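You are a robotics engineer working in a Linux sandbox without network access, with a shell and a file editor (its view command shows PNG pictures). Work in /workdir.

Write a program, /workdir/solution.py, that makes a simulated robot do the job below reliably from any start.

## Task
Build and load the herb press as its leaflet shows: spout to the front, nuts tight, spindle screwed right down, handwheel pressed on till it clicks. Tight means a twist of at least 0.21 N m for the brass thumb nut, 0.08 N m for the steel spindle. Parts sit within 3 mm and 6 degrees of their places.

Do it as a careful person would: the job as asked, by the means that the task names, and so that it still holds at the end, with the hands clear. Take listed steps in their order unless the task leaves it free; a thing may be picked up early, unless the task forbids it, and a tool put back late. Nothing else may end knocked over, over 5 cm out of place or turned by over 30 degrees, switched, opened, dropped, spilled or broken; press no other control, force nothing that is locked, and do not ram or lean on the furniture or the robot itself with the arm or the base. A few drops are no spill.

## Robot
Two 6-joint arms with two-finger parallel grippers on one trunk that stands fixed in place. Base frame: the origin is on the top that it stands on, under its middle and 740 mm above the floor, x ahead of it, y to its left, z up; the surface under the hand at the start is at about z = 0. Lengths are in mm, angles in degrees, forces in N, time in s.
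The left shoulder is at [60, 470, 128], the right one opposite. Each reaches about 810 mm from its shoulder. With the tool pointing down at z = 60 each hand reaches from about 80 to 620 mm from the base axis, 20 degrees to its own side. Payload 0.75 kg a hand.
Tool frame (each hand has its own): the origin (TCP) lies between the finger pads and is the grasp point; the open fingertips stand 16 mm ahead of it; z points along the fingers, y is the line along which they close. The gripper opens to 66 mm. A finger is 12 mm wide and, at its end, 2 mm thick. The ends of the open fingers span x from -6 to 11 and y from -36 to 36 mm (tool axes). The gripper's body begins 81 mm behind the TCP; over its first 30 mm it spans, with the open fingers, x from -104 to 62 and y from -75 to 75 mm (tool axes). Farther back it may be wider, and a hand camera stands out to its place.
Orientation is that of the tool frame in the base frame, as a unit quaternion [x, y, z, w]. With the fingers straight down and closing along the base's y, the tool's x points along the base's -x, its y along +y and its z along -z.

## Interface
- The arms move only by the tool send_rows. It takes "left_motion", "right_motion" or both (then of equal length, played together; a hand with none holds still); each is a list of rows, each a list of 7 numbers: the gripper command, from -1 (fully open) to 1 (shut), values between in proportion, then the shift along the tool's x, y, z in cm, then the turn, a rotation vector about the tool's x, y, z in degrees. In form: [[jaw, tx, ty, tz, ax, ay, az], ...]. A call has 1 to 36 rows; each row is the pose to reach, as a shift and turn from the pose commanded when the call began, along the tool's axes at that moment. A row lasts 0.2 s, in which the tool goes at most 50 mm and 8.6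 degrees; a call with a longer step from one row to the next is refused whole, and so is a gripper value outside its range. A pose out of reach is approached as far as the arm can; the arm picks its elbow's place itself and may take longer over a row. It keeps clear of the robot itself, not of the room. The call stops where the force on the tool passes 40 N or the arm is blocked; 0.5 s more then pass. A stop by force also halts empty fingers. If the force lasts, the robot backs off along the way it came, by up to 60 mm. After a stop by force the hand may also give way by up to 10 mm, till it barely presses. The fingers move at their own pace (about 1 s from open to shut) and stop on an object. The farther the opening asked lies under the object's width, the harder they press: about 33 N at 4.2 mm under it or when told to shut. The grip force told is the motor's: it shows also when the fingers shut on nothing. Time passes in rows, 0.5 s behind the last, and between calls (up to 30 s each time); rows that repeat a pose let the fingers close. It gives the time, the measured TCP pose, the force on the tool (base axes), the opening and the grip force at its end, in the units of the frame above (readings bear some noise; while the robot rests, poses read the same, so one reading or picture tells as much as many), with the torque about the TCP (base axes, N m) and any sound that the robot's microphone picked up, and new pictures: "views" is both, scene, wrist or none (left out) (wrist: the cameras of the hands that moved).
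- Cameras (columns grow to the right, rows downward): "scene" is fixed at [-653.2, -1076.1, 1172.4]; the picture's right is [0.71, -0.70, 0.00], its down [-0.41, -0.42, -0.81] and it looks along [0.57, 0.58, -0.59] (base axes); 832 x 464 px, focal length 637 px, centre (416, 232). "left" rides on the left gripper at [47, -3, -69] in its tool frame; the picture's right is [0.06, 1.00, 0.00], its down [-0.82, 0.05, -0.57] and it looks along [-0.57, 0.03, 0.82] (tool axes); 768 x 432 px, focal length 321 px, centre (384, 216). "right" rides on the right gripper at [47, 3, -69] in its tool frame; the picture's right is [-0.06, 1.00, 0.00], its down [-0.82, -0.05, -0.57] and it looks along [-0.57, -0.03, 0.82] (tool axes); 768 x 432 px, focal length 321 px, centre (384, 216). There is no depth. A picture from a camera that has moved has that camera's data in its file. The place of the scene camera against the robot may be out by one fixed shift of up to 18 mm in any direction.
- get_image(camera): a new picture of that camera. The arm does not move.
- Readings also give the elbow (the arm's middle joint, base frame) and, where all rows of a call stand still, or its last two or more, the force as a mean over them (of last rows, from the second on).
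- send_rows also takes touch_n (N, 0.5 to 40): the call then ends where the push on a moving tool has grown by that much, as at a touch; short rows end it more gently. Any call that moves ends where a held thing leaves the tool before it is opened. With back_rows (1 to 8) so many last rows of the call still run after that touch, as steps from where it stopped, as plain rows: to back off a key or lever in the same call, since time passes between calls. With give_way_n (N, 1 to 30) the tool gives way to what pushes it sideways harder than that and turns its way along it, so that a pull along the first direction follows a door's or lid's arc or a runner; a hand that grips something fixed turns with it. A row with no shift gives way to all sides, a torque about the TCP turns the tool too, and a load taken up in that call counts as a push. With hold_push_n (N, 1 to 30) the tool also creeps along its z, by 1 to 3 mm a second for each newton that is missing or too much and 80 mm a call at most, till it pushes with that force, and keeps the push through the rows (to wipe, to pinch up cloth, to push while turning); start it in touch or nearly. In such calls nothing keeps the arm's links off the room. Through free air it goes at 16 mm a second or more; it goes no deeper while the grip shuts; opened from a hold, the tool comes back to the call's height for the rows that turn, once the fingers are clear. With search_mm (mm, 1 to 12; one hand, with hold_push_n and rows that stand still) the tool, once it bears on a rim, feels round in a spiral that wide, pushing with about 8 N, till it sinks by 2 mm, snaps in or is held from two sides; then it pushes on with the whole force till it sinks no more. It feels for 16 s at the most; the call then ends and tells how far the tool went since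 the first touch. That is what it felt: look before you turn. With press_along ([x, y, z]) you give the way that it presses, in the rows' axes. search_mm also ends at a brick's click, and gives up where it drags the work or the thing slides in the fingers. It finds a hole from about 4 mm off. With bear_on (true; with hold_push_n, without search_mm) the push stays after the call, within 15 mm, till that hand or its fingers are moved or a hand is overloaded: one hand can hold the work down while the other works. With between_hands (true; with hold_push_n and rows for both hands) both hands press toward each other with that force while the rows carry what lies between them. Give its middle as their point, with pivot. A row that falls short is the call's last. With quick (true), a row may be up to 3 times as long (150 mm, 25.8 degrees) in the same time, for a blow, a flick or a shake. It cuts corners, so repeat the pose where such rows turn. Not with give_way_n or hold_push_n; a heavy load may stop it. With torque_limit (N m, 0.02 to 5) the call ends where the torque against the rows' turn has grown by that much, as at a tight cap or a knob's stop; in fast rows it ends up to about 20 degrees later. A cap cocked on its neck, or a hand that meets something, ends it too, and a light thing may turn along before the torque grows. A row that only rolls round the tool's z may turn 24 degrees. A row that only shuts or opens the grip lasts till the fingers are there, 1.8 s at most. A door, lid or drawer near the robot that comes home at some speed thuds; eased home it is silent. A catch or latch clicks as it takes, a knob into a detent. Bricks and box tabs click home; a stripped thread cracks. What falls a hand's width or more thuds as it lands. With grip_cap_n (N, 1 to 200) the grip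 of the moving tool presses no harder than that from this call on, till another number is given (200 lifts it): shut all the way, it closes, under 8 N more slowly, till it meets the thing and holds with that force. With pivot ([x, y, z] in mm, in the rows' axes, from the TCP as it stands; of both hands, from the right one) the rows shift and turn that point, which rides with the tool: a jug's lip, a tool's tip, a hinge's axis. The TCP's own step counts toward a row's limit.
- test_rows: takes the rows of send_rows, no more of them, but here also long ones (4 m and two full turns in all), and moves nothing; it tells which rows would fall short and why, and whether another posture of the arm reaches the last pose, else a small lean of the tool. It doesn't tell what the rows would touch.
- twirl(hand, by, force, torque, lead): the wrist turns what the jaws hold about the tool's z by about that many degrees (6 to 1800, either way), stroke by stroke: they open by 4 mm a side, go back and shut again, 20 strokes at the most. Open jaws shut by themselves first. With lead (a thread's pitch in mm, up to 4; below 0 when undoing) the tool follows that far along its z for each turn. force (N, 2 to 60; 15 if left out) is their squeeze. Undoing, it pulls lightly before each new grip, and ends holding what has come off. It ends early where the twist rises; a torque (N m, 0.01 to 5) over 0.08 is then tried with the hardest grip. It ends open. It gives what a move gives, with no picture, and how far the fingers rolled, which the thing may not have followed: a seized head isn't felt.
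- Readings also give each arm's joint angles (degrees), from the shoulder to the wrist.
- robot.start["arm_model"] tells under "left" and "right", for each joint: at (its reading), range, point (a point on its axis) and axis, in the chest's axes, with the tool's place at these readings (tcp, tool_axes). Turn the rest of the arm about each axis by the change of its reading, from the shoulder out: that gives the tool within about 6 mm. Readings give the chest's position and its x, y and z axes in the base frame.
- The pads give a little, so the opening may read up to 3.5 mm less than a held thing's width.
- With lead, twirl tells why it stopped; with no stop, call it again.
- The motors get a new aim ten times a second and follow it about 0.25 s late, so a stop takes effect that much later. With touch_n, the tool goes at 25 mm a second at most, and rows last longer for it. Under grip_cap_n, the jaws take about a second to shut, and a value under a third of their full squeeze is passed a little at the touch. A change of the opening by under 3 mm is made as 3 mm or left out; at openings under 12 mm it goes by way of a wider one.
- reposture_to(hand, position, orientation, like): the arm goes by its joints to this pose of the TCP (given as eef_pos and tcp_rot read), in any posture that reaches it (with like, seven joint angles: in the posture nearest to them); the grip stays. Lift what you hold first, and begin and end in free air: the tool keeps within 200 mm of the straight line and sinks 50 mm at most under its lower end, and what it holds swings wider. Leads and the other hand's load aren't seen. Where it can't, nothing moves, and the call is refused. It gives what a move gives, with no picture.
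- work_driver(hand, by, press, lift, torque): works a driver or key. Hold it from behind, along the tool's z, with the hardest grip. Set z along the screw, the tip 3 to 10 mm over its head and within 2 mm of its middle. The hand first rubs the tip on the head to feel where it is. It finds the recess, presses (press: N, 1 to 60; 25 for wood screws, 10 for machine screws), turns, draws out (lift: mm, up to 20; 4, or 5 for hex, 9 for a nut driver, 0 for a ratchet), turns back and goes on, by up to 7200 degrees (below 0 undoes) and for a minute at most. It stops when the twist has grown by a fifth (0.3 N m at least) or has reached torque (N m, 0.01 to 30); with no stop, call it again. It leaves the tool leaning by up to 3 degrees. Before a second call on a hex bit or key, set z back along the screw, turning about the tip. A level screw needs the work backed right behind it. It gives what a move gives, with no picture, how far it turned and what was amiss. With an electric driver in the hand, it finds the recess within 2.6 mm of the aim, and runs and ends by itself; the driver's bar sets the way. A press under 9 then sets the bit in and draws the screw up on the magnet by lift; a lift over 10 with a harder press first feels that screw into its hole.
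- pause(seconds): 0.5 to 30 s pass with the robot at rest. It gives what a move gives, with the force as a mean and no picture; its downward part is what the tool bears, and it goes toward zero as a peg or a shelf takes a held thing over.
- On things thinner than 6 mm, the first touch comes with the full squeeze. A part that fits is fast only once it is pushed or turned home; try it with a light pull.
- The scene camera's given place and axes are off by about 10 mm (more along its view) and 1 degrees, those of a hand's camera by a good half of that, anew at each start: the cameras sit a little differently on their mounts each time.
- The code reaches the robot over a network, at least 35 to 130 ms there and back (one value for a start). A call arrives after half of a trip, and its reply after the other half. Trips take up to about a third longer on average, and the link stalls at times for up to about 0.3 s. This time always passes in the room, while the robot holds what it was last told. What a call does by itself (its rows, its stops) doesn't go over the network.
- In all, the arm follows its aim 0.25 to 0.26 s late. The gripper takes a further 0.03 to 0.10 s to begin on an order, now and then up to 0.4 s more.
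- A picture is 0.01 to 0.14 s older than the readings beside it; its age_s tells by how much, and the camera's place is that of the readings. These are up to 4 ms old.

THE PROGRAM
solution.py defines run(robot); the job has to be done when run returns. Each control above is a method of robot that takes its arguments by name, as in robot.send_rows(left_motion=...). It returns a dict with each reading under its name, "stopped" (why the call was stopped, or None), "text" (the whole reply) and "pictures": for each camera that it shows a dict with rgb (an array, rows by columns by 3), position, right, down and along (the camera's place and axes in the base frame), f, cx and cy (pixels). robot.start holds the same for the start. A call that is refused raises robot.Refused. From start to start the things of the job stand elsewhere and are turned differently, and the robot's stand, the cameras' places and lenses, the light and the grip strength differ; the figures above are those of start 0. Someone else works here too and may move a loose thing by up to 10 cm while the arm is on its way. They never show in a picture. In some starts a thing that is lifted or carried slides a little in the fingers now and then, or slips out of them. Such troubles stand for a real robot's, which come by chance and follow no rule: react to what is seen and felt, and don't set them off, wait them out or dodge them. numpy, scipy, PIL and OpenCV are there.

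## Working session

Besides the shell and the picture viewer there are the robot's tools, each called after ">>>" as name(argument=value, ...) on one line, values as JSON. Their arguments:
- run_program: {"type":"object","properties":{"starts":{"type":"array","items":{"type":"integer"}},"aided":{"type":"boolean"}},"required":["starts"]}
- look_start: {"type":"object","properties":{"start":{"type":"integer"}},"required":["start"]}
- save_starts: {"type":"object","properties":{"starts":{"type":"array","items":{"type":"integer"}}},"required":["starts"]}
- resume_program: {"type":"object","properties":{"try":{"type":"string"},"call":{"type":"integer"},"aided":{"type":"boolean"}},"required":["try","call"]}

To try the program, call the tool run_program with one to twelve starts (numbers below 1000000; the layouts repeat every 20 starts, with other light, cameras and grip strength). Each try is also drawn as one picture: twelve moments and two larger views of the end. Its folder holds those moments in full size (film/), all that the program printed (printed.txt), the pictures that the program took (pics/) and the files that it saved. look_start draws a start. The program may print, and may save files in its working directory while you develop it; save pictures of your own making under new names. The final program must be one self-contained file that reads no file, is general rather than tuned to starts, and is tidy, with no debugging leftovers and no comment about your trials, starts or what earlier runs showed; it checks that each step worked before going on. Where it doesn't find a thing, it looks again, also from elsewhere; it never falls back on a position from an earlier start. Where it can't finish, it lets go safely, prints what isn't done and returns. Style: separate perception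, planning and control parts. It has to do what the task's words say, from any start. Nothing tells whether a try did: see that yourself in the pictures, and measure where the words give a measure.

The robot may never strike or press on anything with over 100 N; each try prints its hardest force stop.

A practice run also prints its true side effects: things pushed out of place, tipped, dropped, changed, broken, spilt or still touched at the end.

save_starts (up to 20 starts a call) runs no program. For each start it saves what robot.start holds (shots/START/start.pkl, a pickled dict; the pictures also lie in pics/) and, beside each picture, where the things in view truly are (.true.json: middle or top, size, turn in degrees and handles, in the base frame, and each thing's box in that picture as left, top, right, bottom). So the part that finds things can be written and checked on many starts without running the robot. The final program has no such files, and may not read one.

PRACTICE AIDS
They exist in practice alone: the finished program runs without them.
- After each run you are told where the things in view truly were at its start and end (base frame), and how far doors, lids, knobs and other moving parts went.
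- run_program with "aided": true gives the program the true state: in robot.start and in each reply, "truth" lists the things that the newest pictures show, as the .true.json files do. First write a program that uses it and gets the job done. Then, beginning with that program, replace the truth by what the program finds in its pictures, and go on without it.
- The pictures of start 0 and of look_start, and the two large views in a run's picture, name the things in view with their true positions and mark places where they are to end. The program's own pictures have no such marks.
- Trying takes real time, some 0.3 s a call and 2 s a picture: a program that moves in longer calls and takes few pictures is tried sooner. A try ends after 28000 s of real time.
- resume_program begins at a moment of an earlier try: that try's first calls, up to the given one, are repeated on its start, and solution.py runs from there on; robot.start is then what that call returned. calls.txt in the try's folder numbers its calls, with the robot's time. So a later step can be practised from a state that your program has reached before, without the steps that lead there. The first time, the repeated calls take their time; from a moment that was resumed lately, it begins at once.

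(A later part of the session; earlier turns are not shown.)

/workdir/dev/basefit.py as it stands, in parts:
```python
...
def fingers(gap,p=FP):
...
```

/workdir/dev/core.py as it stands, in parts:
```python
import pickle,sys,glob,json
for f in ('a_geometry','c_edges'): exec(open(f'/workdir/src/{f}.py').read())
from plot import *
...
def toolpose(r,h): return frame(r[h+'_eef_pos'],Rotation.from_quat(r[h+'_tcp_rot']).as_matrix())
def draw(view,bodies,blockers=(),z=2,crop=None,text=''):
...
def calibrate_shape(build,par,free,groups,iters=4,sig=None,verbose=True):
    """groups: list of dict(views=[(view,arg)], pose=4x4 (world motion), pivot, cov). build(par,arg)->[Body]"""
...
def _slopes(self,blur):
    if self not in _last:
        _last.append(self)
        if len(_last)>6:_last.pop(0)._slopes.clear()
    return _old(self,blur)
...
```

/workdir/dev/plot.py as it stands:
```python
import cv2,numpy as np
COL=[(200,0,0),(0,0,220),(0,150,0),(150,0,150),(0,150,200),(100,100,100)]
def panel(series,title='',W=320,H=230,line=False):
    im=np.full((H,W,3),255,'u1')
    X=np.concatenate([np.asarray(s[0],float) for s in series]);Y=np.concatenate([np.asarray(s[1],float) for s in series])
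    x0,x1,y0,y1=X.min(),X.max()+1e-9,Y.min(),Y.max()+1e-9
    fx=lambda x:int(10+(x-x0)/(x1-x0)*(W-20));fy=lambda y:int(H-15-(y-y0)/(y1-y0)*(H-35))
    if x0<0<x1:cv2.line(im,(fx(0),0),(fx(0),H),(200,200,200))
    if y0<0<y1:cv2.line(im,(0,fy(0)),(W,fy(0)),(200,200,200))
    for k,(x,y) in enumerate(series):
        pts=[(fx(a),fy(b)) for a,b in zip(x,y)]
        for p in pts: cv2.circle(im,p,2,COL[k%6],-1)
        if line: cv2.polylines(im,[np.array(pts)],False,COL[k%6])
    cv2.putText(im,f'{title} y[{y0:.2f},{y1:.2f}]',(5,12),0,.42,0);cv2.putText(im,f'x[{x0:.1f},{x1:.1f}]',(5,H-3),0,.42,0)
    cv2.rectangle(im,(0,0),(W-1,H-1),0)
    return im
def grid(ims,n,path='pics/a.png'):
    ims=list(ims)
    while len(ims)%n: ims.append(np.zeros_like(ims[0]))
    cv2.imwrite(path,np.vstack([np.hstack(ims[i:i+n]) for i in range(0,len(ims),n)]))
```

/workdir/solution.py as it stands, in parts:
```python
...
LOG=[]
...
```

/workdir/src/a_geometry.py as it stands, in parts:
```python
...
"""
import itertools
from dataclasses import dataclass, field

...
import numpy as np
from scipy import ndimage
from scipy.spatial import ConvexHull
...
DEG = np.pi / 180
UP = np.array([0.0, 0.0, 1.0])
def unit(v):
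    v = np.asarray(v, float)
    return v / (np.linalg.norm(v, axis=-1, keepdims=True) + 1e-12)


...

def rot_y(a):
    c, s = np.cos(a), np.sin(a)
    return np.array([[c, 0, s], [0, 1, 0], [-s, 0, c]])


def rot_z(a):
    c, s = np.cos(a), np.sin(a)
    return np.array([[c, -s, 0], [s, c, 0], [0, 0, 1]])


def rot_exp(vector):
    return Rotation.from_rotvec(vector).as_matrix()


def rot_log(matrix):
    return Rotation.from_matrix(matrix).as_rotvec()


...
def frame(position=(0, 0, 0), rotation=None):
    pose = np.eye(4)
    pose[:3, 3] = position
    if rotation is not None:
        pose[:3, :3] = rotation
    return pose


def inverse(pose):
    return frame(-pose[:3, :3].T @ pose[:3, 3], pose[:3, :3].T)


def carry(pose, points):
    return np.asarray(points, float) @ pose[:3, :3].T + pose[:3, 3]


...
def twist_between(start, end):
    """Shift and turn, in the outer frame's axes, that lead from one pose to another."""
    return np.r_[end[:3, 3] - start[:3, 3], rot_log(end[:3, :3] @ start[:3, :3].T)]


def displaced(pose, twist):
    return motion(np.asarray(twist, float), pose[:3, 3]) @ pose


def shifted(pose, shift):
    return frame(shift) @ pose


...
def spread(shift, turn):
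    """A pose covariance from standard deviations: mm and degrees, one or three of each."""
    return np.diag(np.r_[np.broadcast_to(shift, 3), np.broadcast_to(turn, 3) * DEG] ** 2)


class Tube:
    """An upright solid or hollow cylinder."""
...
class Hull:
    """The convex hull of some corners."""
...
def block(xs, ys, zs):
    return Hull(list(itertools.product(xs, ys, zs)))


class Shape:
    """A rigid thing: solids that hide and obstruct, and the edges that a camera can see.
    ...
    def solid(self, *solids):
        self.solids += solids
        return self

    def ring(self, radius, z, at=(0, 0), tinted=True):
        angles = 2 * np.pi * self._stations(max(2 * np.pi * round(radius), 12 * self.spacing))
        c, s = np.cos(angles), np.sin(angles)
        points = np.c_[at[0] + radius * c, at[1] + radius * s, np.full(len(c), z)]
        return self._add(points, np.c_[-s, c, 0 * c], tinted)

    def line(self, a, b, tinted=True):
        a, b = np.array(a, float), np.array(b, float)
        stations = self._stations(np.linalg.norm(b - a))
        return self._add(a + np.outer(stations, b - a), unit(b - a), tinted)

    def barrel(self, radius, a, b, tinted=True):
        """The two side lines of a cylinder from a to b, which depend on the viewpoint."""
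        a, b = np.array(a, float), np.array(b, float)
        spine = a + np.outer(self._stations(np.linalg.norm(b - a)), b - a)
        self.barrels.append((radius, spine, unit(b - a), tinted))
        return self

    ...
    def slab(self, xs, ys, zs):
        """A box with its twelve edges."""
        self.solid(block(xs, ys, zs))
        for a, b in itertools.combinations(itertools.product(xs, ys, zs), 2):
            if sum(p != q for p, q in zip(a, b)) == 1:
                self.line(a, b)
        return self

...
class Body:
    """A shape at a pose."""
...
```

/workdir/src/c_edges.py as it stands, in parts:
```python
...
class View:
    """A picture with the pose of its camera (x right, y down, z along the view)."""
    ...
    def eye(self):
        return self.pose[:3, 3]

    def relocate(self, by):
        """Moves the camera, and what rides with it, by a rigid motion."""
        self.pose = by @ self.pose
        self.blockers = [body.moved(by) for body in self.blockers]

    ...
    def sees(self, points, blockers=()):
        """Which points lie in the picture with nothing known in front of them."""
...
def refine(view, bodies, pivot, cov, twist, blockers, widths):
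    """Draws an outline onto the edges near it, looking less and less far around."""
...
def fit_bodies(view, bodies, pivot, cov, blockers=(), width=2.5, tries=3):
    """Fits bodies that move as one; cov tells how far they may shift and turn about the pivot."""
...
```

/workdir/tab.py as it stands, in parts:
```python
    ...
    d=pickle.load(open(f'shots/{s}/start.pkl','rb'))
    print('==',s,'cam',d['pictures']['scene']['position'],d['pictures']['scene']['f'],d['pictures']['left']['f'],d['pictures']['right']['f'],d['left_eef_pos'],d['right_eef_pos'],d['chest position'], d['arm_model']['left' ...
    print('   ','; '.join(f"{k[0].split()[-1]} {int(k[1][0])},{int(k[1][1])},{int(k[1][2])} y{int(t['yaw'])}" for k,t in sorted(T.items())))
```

```bash
cd /workdir
cat > src/b1_robot_model.py <<'E'
# ======================================================================================
# Models: the robot
# ======================================================================================

FULL_GAP = 66.0
FINGERTIP = 16.0
PAD_MIDDLE = 3.4
FINGERS_DOWN = np.diag([-1.0, 1.0, -1.0])


def camera_mount(side):
    """The nominal pose of a hand's camera in its tool frame."""
    sign = 1 if side == "left" else -1
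    along = unit([-0.5735, sign * 0.0345, 0.8185])
    down = unit(np.cross(along, [sign * 0.06, 0.9982, 0]))
    return frame([47.8, -sign * 2.8, -68.1], np.c_[np.cross(down, along), down, along])


def finger_solids(gap):
    solids = []
    for side in (-1, 1):
        tip = [(x, y, FINGERTIP) for x in (-1.5, 8.4) for y in (0, 1.85)]
        knuckle = [(x, y, -35) for x in (-20.2, 18.5) for y in (5.2, 24.4)]
        heel = [(x, y, -52) for x in (-28, 28) for y in (3, 30)]
        root = [(x, y, -81) for x in (-22, 22) for y in (3, 30)]
        for corners in (tip + knuckle, knuckle + heel + root):
            solids.append(Hull([(x, side * (gap / 2 + y), z) for x, y, z in corners]))
    return solids


@functools.lru_cache(maxsize=200)
def finger_shape(gap):
    """The fingers at an opening, with the edges that the hand's own camera sees."""
    shape = Shape((-1, -1, -1), 1.0).solid(*finger_solids(gap))
    for side in (-1, 1):
        inner, outer = side * gap / 2, side * (gap / 2 + 1.85)
        shape.line((-2.1, inner + side * 0.16, 14.5), (-19.6, inner + side * 5.08, -33.5))
        shape.line((0.0, inner, FINGERTIP), (6.9, inner, FINGERTIP))
        shape.line((8.7, outer + side * 0.68, 14.5), (15.5, outer + side * 15.75, -19.7))
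    return shape


@functools.lru_cache(maxsize=200)
def hand_shape(gap):
    """Fingers, rail, camera, the housing opposite it and the wrist, in the tool frame."""
    return Shape().solid(*finger_solids(gap), block((-26, 26), (-75, 75), (-118, -81)),
                         block((36, 64), (-16, 16), (-92, -62)), block((-106, -30), (-24, 24), (-158, -100)),
                         block((-34, 40), (-34, 34), (-230, -81)))


class Linkage:
    """The kinematics of one arm: waist, shoulder, elbow and a wrist whose three axes meet."""

    UPPER_ARM, CRANK, FOREARM, HAND = 305.85, 11.227 * DEG, 300.0, 199.8
    LOW = np.array([-100, -85, 23, -115, 14, -169]) * DEG
    HIGH = np.array([100, 65, 160, 115, 122, 169]) * DEG

    def __init__(self, shoulder):
        self.shoulder = np.array(shoulder, float)

    def chain(self, q):
        """The tool's pose, and a point on and the direction of each joint's axis."""
        waist = rot_z(q[0])
        elbow = self.shoulder + self.UPPER_ARM * waist @ rot_y(q[1] + self.CRANK)[:, 2]
        forearm = waist @ rot_y(q[1] + q[2])
        wrist = elbow + self.FOREARM * forearm[:, 2]
        rolled = forearm @ rot_z(q[3])
        tool = rolled @ rot_y(q[4]) @ rot_z(q[5])
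        points = np.array([self.shoulder, self.shoulder, elbow, wrist, wrist, wrist])
        axes = np.array([UP, waist[:, 1], waist[:, 1], forearm[:, 2], rolled[:, 1], tool[:, 2]])
        return frame(wrist + self.HAND * tool[:, 2], tool), points, axes

    def forward(self, q):
        return self.chain(q)[0]

    def jacobian(self, q, point=None):
        """The twist at a point (the TCP if none is given) that each joint causes."""
        pose, points, axes = self.chain(q)
        return np.vstack([np.cross(axes, (pose[:3, 3] if point is None else point) - points).T, axes.T])

    def solve(self, pose):
        """The joint angles for a tool pose, elbow up; beyond reach the arm is stretched out."""
        wrist = pose[:3, 3] - self.HAND * pose[:3, 2] - self.shoulder
        upper, fore = self.UPPER_ARM, self.FOREARM
        bend = math.acos(min(max((wrist @ wrist - upper ** 2 - fore ** 2) / (2 * upper * fore), -1), 1))
        waist = math.atan2(wrist[1], wrist[0])
        lean = (math.atan2(math.hypot(wrist[0], wrist[1]), wrist[2])
                - math.atan2(fore * math.sin(bend), upper + fore * math.cos(bend)))
        rest = (rot_z(waist) @ rot_y(lean + bend)).T @ pose[:3, :3]
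        return np.array([waist, lean - self.CRANK, bend + self.CRANK, math.atan2(rest[1, 2], rest[0, 2]),
                         math.acos(min(max(rest[2, 2], -1), 1)), math.atan2(rest[2, 1], -rest[2, 0])])

    def slack(self, q):
        """How far the joint nearest to the end of its working range is from that end."""
        return min((q - self.LOW).min(), (self.HIGH - q).min())
E
cat > src/c2_calibration.py <<'E'
# ======================================================================================
# Perception: where a hand truly is
# ======================================================================================

def find_mount(picture, side, gap):
    """The pose of a hand's camera in the tool frame, from where it sees the fingers."""
    view = View(picture, camera_mount(side))
    fit = fit_bodies(view, [Body(finger_shape(round(gap, 1)))], view.eye, spread(4, 0.4), width=9)
    return inverse(fit.motion) @ view.pose, fit.score


class Calibration:
    """Learns from sightings of the press where a tool truly is at given joint readings.

    Its parameters are the joints' offsets, the sag of four joints under the hand's weight,
    a shift of the whole arm and a displacement of the tool. What they leave unexplained is
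    kept as a local correction that fades with the change of posture and with age.
    """

    PRIOR = np.r_[np.array([1.2, 1.0, 1.0, 2.8, 2.0, 2.8]) * DEG, np.full(4, 0.5 * DEG),
                  12, 12, 1.0, 0.35, 0.35, 0.6, 0.15 * DEG, 0.15 * DEG]
    LOCAL_JOINTS = np.array([0.04, 0.06, 0.06, 0.1, 0.1, 0.1]) * DEG
    LOCAL_REACH, MEMORY = 0.3, 36

    def __init__(self, linkage):
        self.linkage = linkage
        self.values = np.zeros(len(self.PRIOR))
        self.sightings = []
        self._weights, self._inverse, self._slopes, self._local = np.zeros(0), np.zeros((0, 0)), [], []

    def _levers(self, q):
        pose, points, axes = self.linkage.chain(q)
        torques = np.cross(UP, pose[:3, 3] - 100 * pose[:3, 2] - points[1:5])
        return (torques * axes[1:5]).sum(axis=1) / 300

    def _offsets(self, q):
        return self.values[:6] + np.r_[0, self.values[6:10] * self._levers(q), 0]

    def _tool(self):
        return frame(self.values[13:16], rot_exp([*self.values[16:18], 0]))

    def _modelled(self, q):
        return shifted(self.linkage.forward(q + self._offsets(q)) @ self._tool(), self.values[10:13])

    def _slope(self, q):
        """The tool's twist for a change of each parameter."""
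        joints, axes = self.linkage.jacobian(q), self.linkage.forward(q)[:3, :3]
        tool = np.block([[axes, np.zeros((3, 2))], [np.zeros((3, 3)), axes[:, :2]]])
        return np.hstack([joints, joints[:, 1:5] * self._levers(q), np.eye(6)[:, :3], tool])

    def _local_root(self, q):
        return np.hstack([self.linkage.jacobian(q) * self.LOCAL_JOINTS, 0.25 * np.eye(6)[:, :3]])

    def _local_link(self, q, age):
        """The covariance of the local correction at q with that at each sighting."""
        postures = np.array([sighting[0] for sighting in self.sightings])
        ages = np.arange(len(postures))[::-1]
        near = np.exp(-0.5 * ((postures - q) ** 2).sum(axis=1) / self.LOCAL_REACH ** 2 - np.abs(ages - age) / 12)
        return (self._local_root(q) @ np.vstack(self._local).T) * np.repeat(near, 6)

    def _correction(self, q):
        return self._local_link(q, 0) @ self._weights if self.sightings else np.zeros(6)

    def pose(self, q):
        return displaced(self._modelled(q), self._correction(q))

    def rough_joints(self, pose):
        """The joint readings for a true pose, to within a few millimetres."""
        return self.linkage.solve(shifted(pose, -self.values[10:13])) - self.values[:6]

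    def joints(self, pose):
        """The joint readings at which the tool truly has this pose."""
        q = self.rough_joints(pose)
        for _ in range(2):
            plain = shifted(displaced(pose, -self._correction(q)), -self.values[10:13]) @ inverse(self._tool())
            q = self.linkage.solve(plain) - self._offsets(q)
        return q

    def doubt(self, q):
        """The covariance of the tool's pose at these readings."""
        slope, root = self._slope(q) * self.PRIOR, self._local_root(q)
        cov = slope @ slope.T + root @ root.T
        if self.sightings:
            link = slope @ self._slopes.T + self._local_link(q, 0)
            cov = cov - link @ self._inverse @ link.T
        return cov + spread(0.3, 0.08)

    def add(self, q, pose, information):
        """Takes in a sighting: the tool's true pose at readings q, and how well it was seen."""
        noise = np.linalg.inv(0.1 * information + np.linalg.inv(spread(100, 30))) + spread(0.12, 0.05)
        self.sightings.append((q, pose, noise))
        if len(self.sightings) > self.MEMORY:
            del self.sightings[self.MEMORY // 3]
        self._solve()

    def _solve(self):
        postures, poses, noises = zip(*self.sightings)
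        self._slopes = np.vstack([self._slope(q) * self.PRIOR for q in postures])
        self._local = [self._local_root(q) for q in postures]
        local = np.vstack([self._local_link(q, len(postures) - 1 - i) for i, q in enumerate(postures)])
        self._inverse = np.linalg.inv(self._slopes @ self._slopes.T + local + linalg.block_diag(*noises))
        for _ in range(3):
            misses = np.concatenate([twist_between(self._modelled(q), pose) for q, pose in zip(postures, poses)])
            self._weights = self._inverse @ (misses + self._slopes @ (self.values / self.PRIOR))
            self.values = self.PRIOR * (self._slopes.T @ self._weights)

    def move_world(self, shift):
        """Follows a shift of the frame in which the sightings were given."""
        self.sightings = [(q, shifted(pose, shift), noise) for q, pose, noise in self.sightings]
        if self.sightings:
            self._solve()
E
git init -q 2>/dev/null; mv src/c_edges.py src/c1_edges.py
python3 - <<'E'
s=open('/workdir/src/a_geometry.py').read()
s=s.replace("import itertools\n","import functools\nimport itertools\nimport math\n").replace("from scipy import ndimage","from scipy import linalg, ndimage")
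s=s.replace('''def rot_y(a):
    c, s = np.cos(a), np.sin(a)''','''def rot_x(a):
    c, s = math.cos(a), math.sin(a)
    return np.array([[1, 0, 0], [0, c, -s], [0, s, c]])


def rot_y(a):
    c, s = math.cos(a), math.sin(a)''').replace('''def rot_z(a):
    c, s = np.cos(a), np.sin(a)''','''def rot_z(a):
    c, s = math.cos(a), math.sin(a)''')
open('/workdir/src/a_geometry.py','w').write(s)
s=open('/workdir/dev/core.py').read()
s=s.replace("for f in ('a_geometry','c_edges'): exec(open(f'/workdir/src/{f}.py').read())","for f in sorted(glob.glob('/workdir/src/*.py')): exec(compile(open(f).read(),f,'exec'))")
open('/workdir/dev/core.py','w').write(s)
E
cat > dev/basefit3.py <<'E'
from core import *
old=pickle.load(open('dev/camposes2.pkl','rb'))
par=dict(hx=57.5,hy=94.4,top=12.,z0=0.,lx=12,ly=115.8,lz=3.,by=105.8,br=4.6,bz=6.,rod=72.,rr=3.8,rz=142.6,rt=3.2,pin=37.9,pr=3.,pz=19.)
def build(p,arg=None):
    S=Shape((-1,0,1),2.5)
    S.slab((-p['hx'],p['hx']),(-p['hy'],p['hy']),(p['z0'],p['top']))
    for s in(-1,1):
        S.solid(block((-p['lx'],p['lx']),(s*p['hy'],s*p['ly']),(0,p['lz'])))
        for z in (0,p['lz']):
            S.line((-p['lx'],s*p['ly'],z),(p['lx'],s*p['ly'],z))
            for x in(-1,1):S.line((x*p['lx'],s*p['ly'],z),(x*p['lx'],s*(p['hy']+1),z))
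    T=Shape(None,1.5)
    for s in(-1,1):
        T.ring(p['br'],p['bz'],(0,s*p['by']))
        T.solid(Tube(p['rr'],p['top'],p['rz']-1,at=(0,s*p['rod']))).barrel(p['rr'],(0,s*p['rod'],13),(0,s*p['rod'],137)).ring(p['rt'],p['rz'],(0,s*p['rod']))
        for x in(-1,1):
            at=(x*p['pin'],s*p['pin']);T.solid(Tube(p['pr'],p['top'],p['pz'],at=at)).ring(p['pr'],p['top'],at).barrel(p['pr'],(*at,12),(*at,17))
    return [Body(S),Body(T)]
if __name__=='__main__':
    groups=[];i=0;cal={};MM={}
    for s,by in ((0,50),(4,-50),(7,-50),(15,-50)):
        L=pickle.load(open(f'runs/005_start{s}/log.pkl','rb'))
        for t,h,p,R,r in L:
            if t!='view':continue
            o=old[i];i+=1;cam=o['cam'].copy();cam[:3,3]=(cam[:3,3]-[0,0,12])/1.0415+[0,0,12]
            if (s,h) not in cal:
                cal[s,h]=Calibration(Linkage((60,470 if h=='left' else -470,128)));MM[s,h],sc=find_mount(r['pictures'][h],h,66);print(sc,twist_between(o['m'],MM[s,h])[:3])
            m=MM[s,h]
            v=View(r['pictures'][h],cam,[Body(finger_shape(66),cam@inverse(m))])
            if o['score']>.54:groups.append(dict(o,views=[(v,None)],pose=frame(),pivot=v.eye,cov=spread(20,5),B=frame((350,by,0))))
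    def sight(G):
        v=G['views'][0][0];v.relocate(inverse(G['pose']));G['pose']=frame();s,h=G['s'],G['h'];T=v.pose@inverse(MM[s,h])
        f=refine(v,build(par),T[:3,3],spread(20,5),np.zeros(6),(),[2.5,1.6,1.1,.8]);v.relocate(inverse(f.motion));c=cal[s,h]
        q=c.linkage.solve(toolpose(G['r'],h));T=G['B']@v.pose@inverse(MM[s,h]);e=twist_between(c.pose(q),T);z=e@np.linalg.solve(c.doubt(q),e)
        c.add(q,T,f.information);return np.r_[e*[1,1,1,57.3,57.3,57.3],z]
    for G in groups:
        if G['s']==4 and G['h']=='left':print(sight(G))
    L=pickle.load(open('runs/007_start4/log.pkl','rb'));extra=[];c=cal[4,'left']
    for t,h,p,R,r in L:
        if t=='gripper':
            q=c.linkage.solve(toolpose(r,h));T=frame((-350,50,0))@c.pose(q);v=View(r['pictures'][h],T@MM[4,h],[Body(finger_shape(66),T)])
            f=fit_bodies(v,build(par),T[:3,3],c.doubt(q)*4,width=4);v.relocate(inverse(f.motion));print(f.score,twist_between(frame(),f.motion))
            extra.append(dict(views=[(v,None)],pose=frame(),pivot=v.eye,cov=spread(20,5)))
    free=[k for k in par if k not in('rod','top')]
    for rep in range(2): calibrate_shape(build,par,free+['k1','f'],groups[::4]+extra,iters=4)
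    v=extra[0]['views'][0][0];v.relocate(inverse(extra[0]['pose']))
    grid([draw(v,build(par),z=4,crop=(290,0,530,220)),draw(groups[52]['views'][0][0],build(par),z=4,crop=(200,0,440,220))],2)
E
timeout 500 python3 dev/basefit3.py
```

```text
0.7638812307550266 [ 0.8   0.15 -0.15]
0.8385607754128823 [ 0.81  0.05 -0.04]
0.8691476213121473 [ 0.75 -0.02  0.13]
0.8576296701284527 [0.74 0.01 0.03]
0.8318586504844278 [ 0.87 -0.08 -0.02]
0.8418835476536157 [ 0.77 -0.04 -0.05]
0.8860617046025347 [ 0.67 -0.05  0.24]
0.8766638472567669 [ 0.71 -0.13  0.3 ]
[-0.89 -1.39 -1.09  0.49 -2.21 -4.2   2.73]
[-1.14 -1.53  1.14 -0.08 -0.37  0.26  4.16]
[-0.48  0.9   0.79 -0.15  0.05 -0.22  2.6 ]
[-0.14 -0.66 -1.4  -0.05 -0.22  0.02  3.74]
[ 0.25  0.24  0.33  0.15  0.11 -0.11  1.85]
[-0.67  0.18  0.4  -0.07  0.02  0.17  2.83]
[ 0.7   0.35  0.64 -0.09  0.47  0.07  8.67]
[-1.13  0.01  0.29  0.01 -0.16  0.07  4.65]
[-0.55 -0.26  1.19 -0.02  0.13  0.27  6.25]
[ 0.54  0.27 -0.82 -0.02  0.04 -0.02  1.91]
[ 0.72 -0.28 -0.43 -0.01  0.25  0.04  3.62]
[ 2.11  0.77  1.58  0.23  0.11 -0.21 19.57]
[ 0.01 -0.37  0.09 -0.11 -0.01 -0.02  0.62]
[ 0.04 -0.01 -1.13 -0.01 -0.08  0.02  2.72]
[-0.29 -0.21 -0.53 -0.02 -0.05  0.02  1.21]
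[-0.1  -0.04 -0.41 -0.23 -0.04  0.04  2.82]
[-0.16 -0.43  1.84  0.12  0.23  0.18  9.91]
[-0.46 -0.04 -0.72 -0.02  0.   -0.07  1.69]
[-0.12  0.1  -0.46 -0.04 -0.1  -0.03  1.33]
[-0.03 -0.23 -0.35 -0.15 -0.03  0.04  1.8 ]
[-0.22 -0.34 -0.14  0.02  0.05 -0.11  0.85]
[-0.39 -0.19  0.23 -0.32 -0.01 -0.05  2.59]
[-0.01 -0.19  0.22 -0.14  0.    0.04  0.79]
[-0.14  0.09  0.01 -0.21 -0.11 -0.06  2.83]
0.5747982729019325 [ 1.33 -0.79 -0.07 -0.   -0.   -0.  ]
0.5768137927914264 [ 1.72 -0.8  -0.02 -0.   -0.   -0.  ]
0.5777801698374435 [ 1.47 -1.33  0.5  -0.   -0.   -0.  ]
0.57810753093176 [ 1.56 -1.26  0.56 -0.   -0.   -0.  ]
rms 0.86 {'k1': np.float64(0.793), 'f': np.float64(-1.464)} hx=57.70(0.03) hy=94.59(0.05) z0=4.26(0.16) lx=12.03(0.03) ly=115.85(0.09) lz=4.02(0.10) by=105.83(0.08) br=4.47(0.04) bz=7.56(0.12) rr=3.54(0.01) rz=143.28(0.14) rt=3.24(0.03) pin=38.04(0.03) pr=2.78(0.03) pz=19.00(5.00)
rms 0.82 {'k1': np.float64(0.879), 'f': np.float64(-1.242)} hx=57.46(0.03) hy=94.52(0.05) z0=10.56(0.15) lx=11.89(0.03) ly=115.28(0.09) lz=4.82(0.11) by=105.85(0.09) br=4.44(0.04) bz=7.44(0.13) rr=3.35(0.01) rz=144.39(0.17) rt=3.17(0.04) pin=38.48(0.04) pr=2.53(0.03) pz=19.00(5.00)
```

View /workdir/pics/a.png

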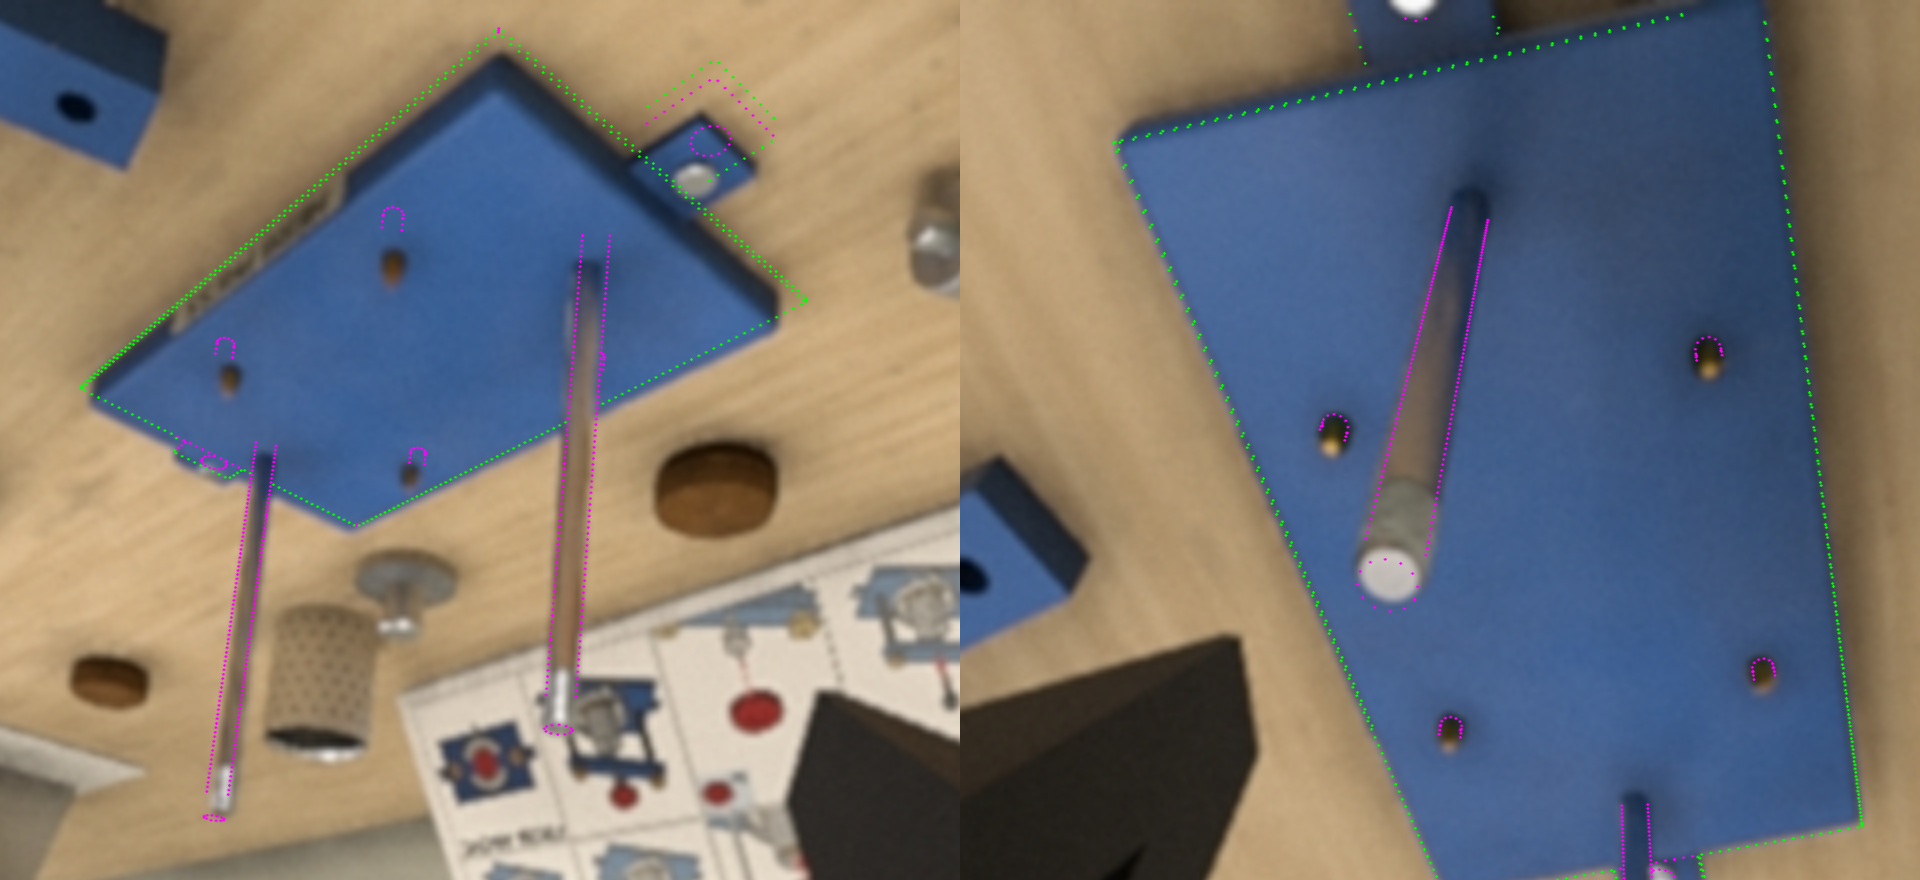

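```bash
cd /workdir && sed -i "s/for rep in range(2): calibrate_shape(build,par,free+\['k1','f'\],groups\[::4\]+extra,iters=4)/for rep in range(2): calibrate_shape(build,par,free,groups[::4]+extra,iters=5)\n    calibrate_shape(build,dict(par),free+['k1','f'],[dict(G) for G in groups[::4]+extra],iters=1)/; s/if G\['s'\]==4 and G\['h'\]=='left':print(sight(G))/if G['s']==4 and G['h']=='left':sight(G)/; s/;print(sc,twist_between(o\['m'\],MM\[s,h\])\[:3\])//; s/v=extra\[0\]\['views'\]\[0\]\[0\];v.relocate(inverse(extra\[0\]\['pose'\]))/v=extra[0]['views'][0][0];v.relocate(inverse(extra[0]['pose']));groups[52]['views'][0][0].relocate(inverse(groups[52]['pose']))/" dev/basefit3.py && timeout 500 python3 dev/basefit3.py
```

```text
0.5747982729019325 [ 1.33 -0.79 -0.07 -0.   -0.   -0.  ]
0.5768137927914264 [ 1.72 -0.8  -0.02 -0.   -0.   -0.  ]
0.5777801698374435 [ 1.47 -1.33  0.5  -0.   -0.   -0.  ]
0.57810753093176 [ 1.56 -1.26  0.56 -0.   -0.   -0.  ]
rms 0.43 {} hx=57.19(0.02) hy=93.99(0.03) z0=2.49(0.09) lx=11.66(0.03) ly=115.31(0.06) lz=3.78(0.08) by=105.68(0.05) br=4.59(0.03) bz=6.61(0.08) rr=3.76(0.01) rz=141.48(0.10) rt=3.07(0.02) pin=37.76(0.02) pr=3.02(0.02) pz=19.00(5.00)
rms 0.44 {} hx=57.20(0.02) hy=94.02(0.03) z0=3.22(0.10) lx=11.66(0.03) ly=115.29(0.06) lz=3.82(0.08) by=105.66(0.05) br=4.59(0.03) bz=6.68(0.08) rr=3.76(0.01) rz=141.51(0.10) rt=3.06(0.02) pin=37.76(0.02) pr=3.02(0.02) pz=19.00(5.00)
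rms 0.65 {'k1': np.float64(-0.021), 'f': np.float64(-0.809)} hx=57.46(0.02) hy=94.33(0.03) z0=5.43(0.08) lx=11.80(0.03) ly=115.71(0.06) lz=3.39(0.08) by=105.92(0.05) br=4.55(0.03) bz=7.00(0.08) rr=3.57(0.01) rz=141.60(0.10) rt=3.18(0.02) pin=37.87(0.02) pr=2.83(0.02) pz=19.00(5.00)
```

View /workdir/pics/a.png

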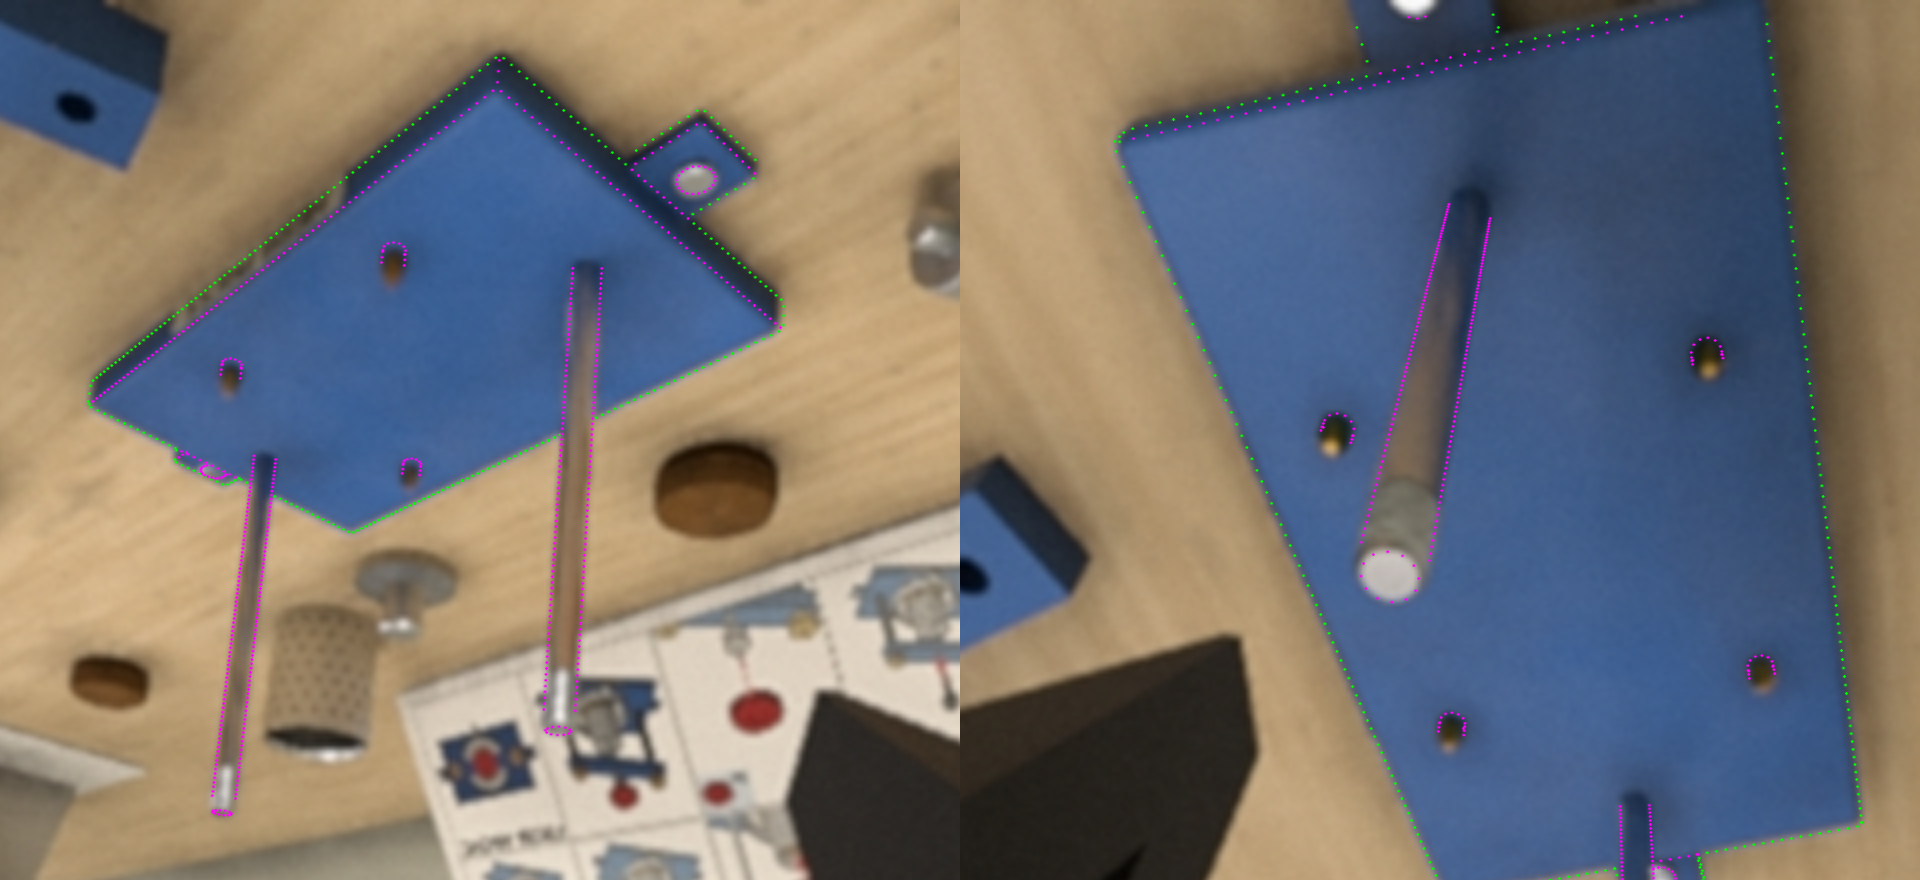

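```bash
cd /workdir && cat > src/e_control.py <<'E'
# ======================================================================================
# Control: moving a soft arm with friction in its joints
# ======================================================================================

class Arm:
    """One arm. Poses given to it and told by it are true ones, in the frame of the table."""

    ROW_SHIFT, ROW_TURN, ROWS = 48.0, 8.3 * DEG, 20
    JUMPS = np.array([0.09, 0.16, 0.16, 0.12, 0.15, 0.15]) * DEG

    def __init__(self, robot, side):
        self.robot, self.side = robot, side
        start = robot.start
        self.linkage = Linkage(np.add(start["chest position"], start["arm_model"][side]["point"][1]))
        self.calibration = Calibration(self.linkage)
        self.mount = camera_mount(side)
        self.jaw = -1.0
        self.lead_trim = {True: np.zeros(6), False: np.zeros(6)}
        self._read(start)
        self._guess_aim()

    # ---- readings

    def _read(self, reply):
        self.reply = reply
        angles = np.delete(reply[f"{self.side}_joint angles"], 2) * DEG
        q = angles * ([-1, 1, 1, -1, 1, -1] if self.side == "left" else 1)
        pose = frame(reply[f"{self.side}_eef_pos"], Rotation.from_quat(reply[f"{self.side}_tcp_rot"]).as_matrix())
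        weights = np.r_[np.full(3, 1 / 0.08), np.full(3, 1 / (0.06 * DEG))]
        slope = np.vstack([self.linkage.jacobian(q) * weights[:, None], np.eye(6) / (0.035 * DEG)])
        miss = np.r_[twist_between(self.linkage.forward(q), pose) * weights, np.zeros(6)]
        self.q = q + np.linalg.lstsq(slope, miss, rcond=None)[0]
        self.gap = float(reply[f"{self.side}_finger_gap"])

    @property
    def pose(self):
        return self.calibration.pose(self.q)

    @property
    def heard(self):
        return self.reply["text"].lower()

    def hand(self):
        return Body(hand_shape(round(self.gap)), self.pose)

    def look(self):
        picture = self.robot.get_image(camera=self.side)["pictures"][self.side]
        return View(picture, self.pose @ self.mount, [Body(finger_shape(round(self.gap)), self.pose)])

    # ---- the motors' aim

    def _lead(self, q, rising):
        """How far the aim has to be ahead of a joint to keep it turning against weight and friction."""
        load = np.hypot(*(self.linkage.forward(q)[:2, 3] - self.linkage.shoulder[:2])) / 490
        sag = np.array([0, 1.1 * load, 0.45, 0, 0, 0])
        friction = np.array([0.13, 0.35 + 0.42 * load, 0.3, 0.12, 0.22, 0.22])
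        trim = np.where(rising, self.lead_trim[True], self.lead_trim[False])
        return (np.where(rising, friction, -friction) - sag) * DEG + trim

    def _guess_aim(self):
        self.aim = self.q + (self._lead(self.q, True) + self._lead(self.q, False)) / 2
        self.aim_known = False

    def renew_aim(self):
        """After a call that ended early, gives the motors an aim that is known again."""
        if not self.aim_known:
            pose = self.linkage.forward(self.aim)
            try:
                self._read(self.robot.reposture_to(
                    hand=self.side, position=pose[:3, 3].tolist(),
                    orientation=Rotation.from_matrix(pose[:3, :3]).as_quat().tolist(),
                    like=self.reply[f"{self.side}_joint angles"]))
                self.aim_known = True
            except self.robot.Refused:
                pass

    def _steps(self, start, end, pace=1.0):
        """The postures from start to end that are a row's length apart."""
        for count in itertools.count(1):
            path = np.linspace(start, end, count + 1)
            poses = [self.linkage.forward(q) for q in path]
            twists = np.array([twist_between(a, b) for a, b in zip(poses, poses[1:])])
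            if (np.linalg.norm(twists[:, :3], axis=1).max() < pace * self.ROW_SHIFT
                    and np.linalg.norm(twists[:, 3:], axis=1).max() < pace * self.ROW_TURN
                    and np.abs(path[1] - path[0]).max() < 14 * DEG):
                return list(path[1:])

    def send(self, aims, **options):
        """Sends the motors along these aims; tells whether they were all played."""
        aims = [q for a, b in zip([self.aim, *aims], aims) for q in self._steps(a, b)]
        for first in range(0, len(aims), self.ROWS):
            origin, rows = inverse(self.linkage.forward(self.aim)), []
            for aim in aims[first:first + self.ROWS]:
                step = origin @ self.linkage.forward(aim)
                rows.append([self.jaw, *(step[:3, 3] / 10).tolist(), *(rot_log(step[:3, :3]) / DEG).tolist()])
            self._read(self.robot.send_rows(**{f"{self.side}_motion": rows}, **options))
            self.aim = aim
            if self.reply["stopped"] or np.abs(self.aim - self.q).max() > 8 * DEG:
                self._guess_aim()
                return False
        return True

    def follow(self, path, learn=0.5, rest=1, **options):
        """Takes the joints through these readings, with the aim leading each by its friction."""
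        aims, aim, last = [], self.aim, self.q
        moved, rising = np.zeros(6, bool), np.zeros(6, bool)
        for q in path:
            turning = np.abs(q - last) > 0.02 * DEG
            rising, moved = np.where(turning, q > last, rising), moved | turning
            aim, last = np.where(turning, q + self._lead(q, rising), aim), np.where(turning, q, last)
            aims.append(aim)
        if not self.send(aims + [aim] * rest, **options):
            return False
        short = np.clip(last - self.q, -0.6 * DEG, 0.6 * DEG)
        for way in (True, False):
            self.lead_trim[way] = np.clip(self.lead_trim[way] + learn * short * (moved & (rising == way)), -DEG, DEG)
        return True

    # ---- moves

    def swing(self, postures, pace=0.9):
        """Moves through free air, joint by joint, from posture to posture."""
        self.renew_aim()
        return self.follow([q for a, b in zip([self.q, *postures], postures) for q in self._steps(a, b, pace)], 0.3)

    def glide(self, pose, step=20.0, learn=0.3, **options):
        """Moves the tool along a straight line."""
        start, twist = self.pose, twist_between(self.pose, pose)
        count = int(max(np.linalg.norm(twist[:3]) / step, np.linalg.norm(twist[3:]) / (5 * DEG))) + 1
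        poses = [displaced(start, twist * (k + 1) / count) for k in range(count)]
        return self.follow([self.calibration.joints(p) for p in poses], learn, **options)

    def settle(self, pose, point=None, across=0.5, along=1.0, turn=0.7, tries=8):
        """Nudges single joints till a point that rides with the tool is where the pose puts it.

        across and along bound its level and upright error in mm, turn the tool's in degrees.
        """
        point = np.zeros(3) if point is None else point
        weights = 1 / np.array([across, across, along, turn * DEG, turn * DEG, turn * DEG])
        for attempt in range(tries + 1):
            now = self.pose
            miss = weights * np.r_[carry(pose, point) - carry(now, point), twist_between(now, pose)[3:]]
            if max(np.hypot(*miss[:2]), abs(miss[2]), np.linalg.norm(miss[3:])) < 1:
                return True
            if attempt < tries:
                slope = self.linkage.jacobian(self.q, carry(now, point)) * weights[:, None]
                self.follow([self.q + self._best_nudge(slope, miss)], learn=0.7, rest=0)
        return False

    def _best_nudge(self, slope, miss):
        """The turn of a few joints that leaves the least error, their jumps counted in."""
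        best, lowest = np.zeros(6), np.inf
        for chosen in itertools.product((False, True), repeat=6):
            chosen = np.array(chosen)
            if chosen.any():
                columns = slope[:, chosen]
                turns = np.linalg.solve(columns.T @ columns + np.eye(chosen.sum()) / (3 * DEG) ** 2, columns.T @ miss)
                cost = ((columns @ turns - miss) ** 2).sum() + 0.5 * ((columns * self.JUMPS[chosen]) ** 2).sum()
                if cost < lowest:
                    best, lowest = np.zeros(6), cost
                    best[chosen] = turns
        return best

    def set_gap(self, gap, **options):
        """Opens or shuts the fingers while the arm stands still."""
        self.jaw = float(np.clip(1 - 2 * gap / FULL_GAP, -1, 1))
        self.send([self.aim] * 2, **options)
E
cat > dev/build.py <<'E'
import glob,sys
parts=[open(f).read().rstrip('\n') for f in sorted(glob.glob('/workdir/src/*.py'))]
for f in sys.argv[1:]: parts.append(open(f).read().rstrip('\n'))
open('/workdir/solution.py','w').write('\n\n\n'.join(parts)+'\n')
compile(open('/workdir/solution.py').read(),'s','exec')
E
cat > dev/x_collect.py <<'E'
import pickle
def base_bodies():
    p=dict(hx=57.2,hy=94.0,top=12.,z0=2.5,lx=11.7,ly=115.3,lz=3.8,by=105.7,br=4.6,bz=6.6,rod=72.,rr=3.76,rz=141.5,rt=3.06,pin=37.76,pr=3.,pz=19.)
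    S=Shape((-1,0,1),2.5)
    S.slab((-p['hx'],p['hx']),(-p['hy'],p['hy']),(p['z0'],p['top']))
    for s in(-1,1):
        S.solid(block((-p['lx'],p['lx']),(s*p['hy'],s*p['ly']),(0,p['lz'])))
        for z in (0,p['lz']):
            S.line((-p['lx'],s*p['ly'],z),(p['lx'],s*p['ly'],z))
            for x in(-1,1):S.line((x*p['lx'],s*p['ly'],z),(x*p['lx'],s*(p['hy']+1),z))
    T=Shape(None,1.5)
    for s in(-1,1):
        T.ring(p['br'],p['bz'],(0,s*p['by']))
        T.solid(Tube(p['rr'],p['top'],p['rz']-1,at=(0,s*p['rod']))).barrel(p['rr'],(0,s*p['rod'],13),(0,s*p['rod'],137)).ring(p['rt'],p['rz'],(0,s*p['rod']))
        for x in(-1,1):
            at=(x*p['pin'],s*p['pin']);T.solid(Tube(p['pr'],p['top'],p['pz'],at=at)).ring(p['pr'],p['top'],at).barrel(p['pr'],(*at,12),(*at,17))
    return [Body(S),Body(T)]
def ori(yaw,pitch=0): return rot_z(yaw*DEG)@rot_y(-pitch*DEG)@FINGERS_DOWN
def viewpose(A,c,pitch,dist,daz=0,roll=0):
    az=np.degrees(np.arctan2(*(c-A.linkage.shoulder)[1::-1]))+daz
    Q=ori(az,pitch)@rot_z(roll*DEG);a=18*DEG
    return frame(c-Q@np.array([-np.sin(a),0,np.cos(a)])*dist-Q@np.array([47,0,-69]),Q)
def run(robot):
    rng=np.random.default_rng(0);LOG=[];ST=[]
    arms={h:Arm(robot,h) for h in('left','right')}
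    truth={(t['name'],tuple(t['centre'])):t for t in robot.start['truth']}
    beam=[t for t in truth.values() if 'crossbeam' in t['name']][0]['centre']
    by={406:50,156:-50,139:50,167:-50}[int(beam[0])];B=frame((350,by,0));base=[b.moved(B) for b in base_bodies()]
    for h,A in arms.items():
        A.mount,sc=find_mount(robot.start['pictures'][h],h,A.gap)
    def park(A): A.swing([A.calibration.joints(frame((280,np.sign(A.linkage.shoulder[1])*420,270),ori(0)))])
    def snap(A,tag,seek):
        v=A.look();T=A.pose;f=NO_FIT
        if seek:
            f=fit_bodies(v,base,T[:3,3],A.calibration.doubt(A.q)*2,width=9 if len(A.calibration.sightings)<2 else 4,tries=4)
            if f.score>.4 and f.count>100: A.calibration.add(A.q,inverse(f.motion)@T,f.information)
        LOG.append(dict(tag=tag,h=A.side,q=A.q,T=T,pic=dict(rgb=v.rgb,f=v.focal,cx=384,cy=216),mount=A.mount,gap=A.gap,score=f.score,motion=f.motion,info=f.information,B=B))
    def goto(A,T):
        q=A.calibration.joints(T);up=shifted(T,(0,0,max(200-T[2,3],0)));qu=A.calibration.joints(up)
        if min(A.linkage.slack(q),A.linkage.slack(qu))<0: return False
        if A.pose[2,3]<195: A.glide(shifted(A.pose,(0,0,200-A.pose[2,3])),step=35)
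        A.swing([qu]);
        if T[2,3]<200:A.glide(T,step=30)
        return True
    park(arms['right'])
    for h,A in arms.items():
        c=B[:3,3]+[0,0,40]
        for pitch,dist,daz,roll in ((0,270,0,0),(-8,250,0,60),(10,250,15,-60),(25,280,-15,0),(0,240,-10,120),(5,240,10,-120),(40,300,0,0),(15,240,0,30)):
            if goto(A,viewpose(A,c,pitch,dist,daz,roll)): snap(A,'base',True)
        for k in range(14):
            T=frame(B[:3,3]+[rng.uniform(-40,0),rng.uniform(-10,10)+np.sign(A.linkage.shoulder[1])*rng.uniform(30,72),rng.uniform(175,195)],ori(np.sign(-A.linkage.shoulder[1])*45+rng.uniform(-30,30),rng.uniform(0,5)))
            if A.linkage.slack(A.calibration.joints(T))<0: continue
            A.swing([A.calibration.joints(shifted(T,(0,0,8)))]);A.glide(T,step=10);E=[twist_between(A.pose,T)]
            for i in range(8):
                A.settle(T,across=.3,tries=1);E.append(twist_between(A.pose,T))
            A.glide(shifted(T,(0,0,-4)),step=2);E.append(twist_between(A.pose,shifted(T,(0,0,-4))))
            ST.append(E)
        for pitch,dist,roll in((0,120,0),(40,125,0)):
            if goto(A,viewpose(A,B[:3,3]+[0,np.sign(A.linkage.shoulder[1])*72,141],pitch,dist,0,roll)): snap(A,'rod',True)
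        for t in truth.values():
            n=t['name'].split()[-1];c=np.array(t['centre'],float)
            if n not in('pan','cylinder','ram','bag','sieve','divider','handwheel','spindle','crossbeam','nut','pillar','board') or (c[1]>40)!=(h=='left'): continue
            if n=='pillar':c[2]+=35
            if n in('spindle','cylinder') and c[2]>20:c[2]+=20
            far={'pan':150,'crossbeam':190,'board':260,'pillar':130,'nut':125}.get(n,120)
            for pitch,dist,roll in((-8,far,0),(0,far,70),(22,far+25,0)):
                T=viewpose(A,c,pitch,dist,0,roll)
                if n in('nut','board','sieve','divider','spindle') and T[2,3]<75:T=viewpose(A,c,pitch,dist+20,0,roll)
                if np.hypot(T[0,3]-350,abs(T[1,3]-by)-72)<110 and T[2,3]<90:T=viewpose(A,c,pitch,dist+60,0,roll)
                if n=='nut':T=viewpose(A,c,pitch-8,165,0,0 if roll==0 else 40)
                if goto(A,T): snap(A,n,False);LOG[-1]['truth']=t
        if A.pose[2,3]<195: A.glide(shifted(A.pose,(0,0,200-A.pose[2,3])),step=35)
        park(A)
        print(h,np.round([l['score'] for l in LOG if l['h']==h and l['score']],2),np.round(A.calibration.values[:10]/DEG,2),np.round(A.calibration.values[10:16],1))
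    pickle.dump((LOG,ST),open('log.pkl','wb'))
    ST=np.array(ST);print('lat',np.median(np.hypot(ST[...,0],ST[...,1]),0).round(2),'z',np.median(abs(ST[...,2]),0).round(2))
E
python3 dev/build.py dev/x_collect.py
```

```text
(no output)
```

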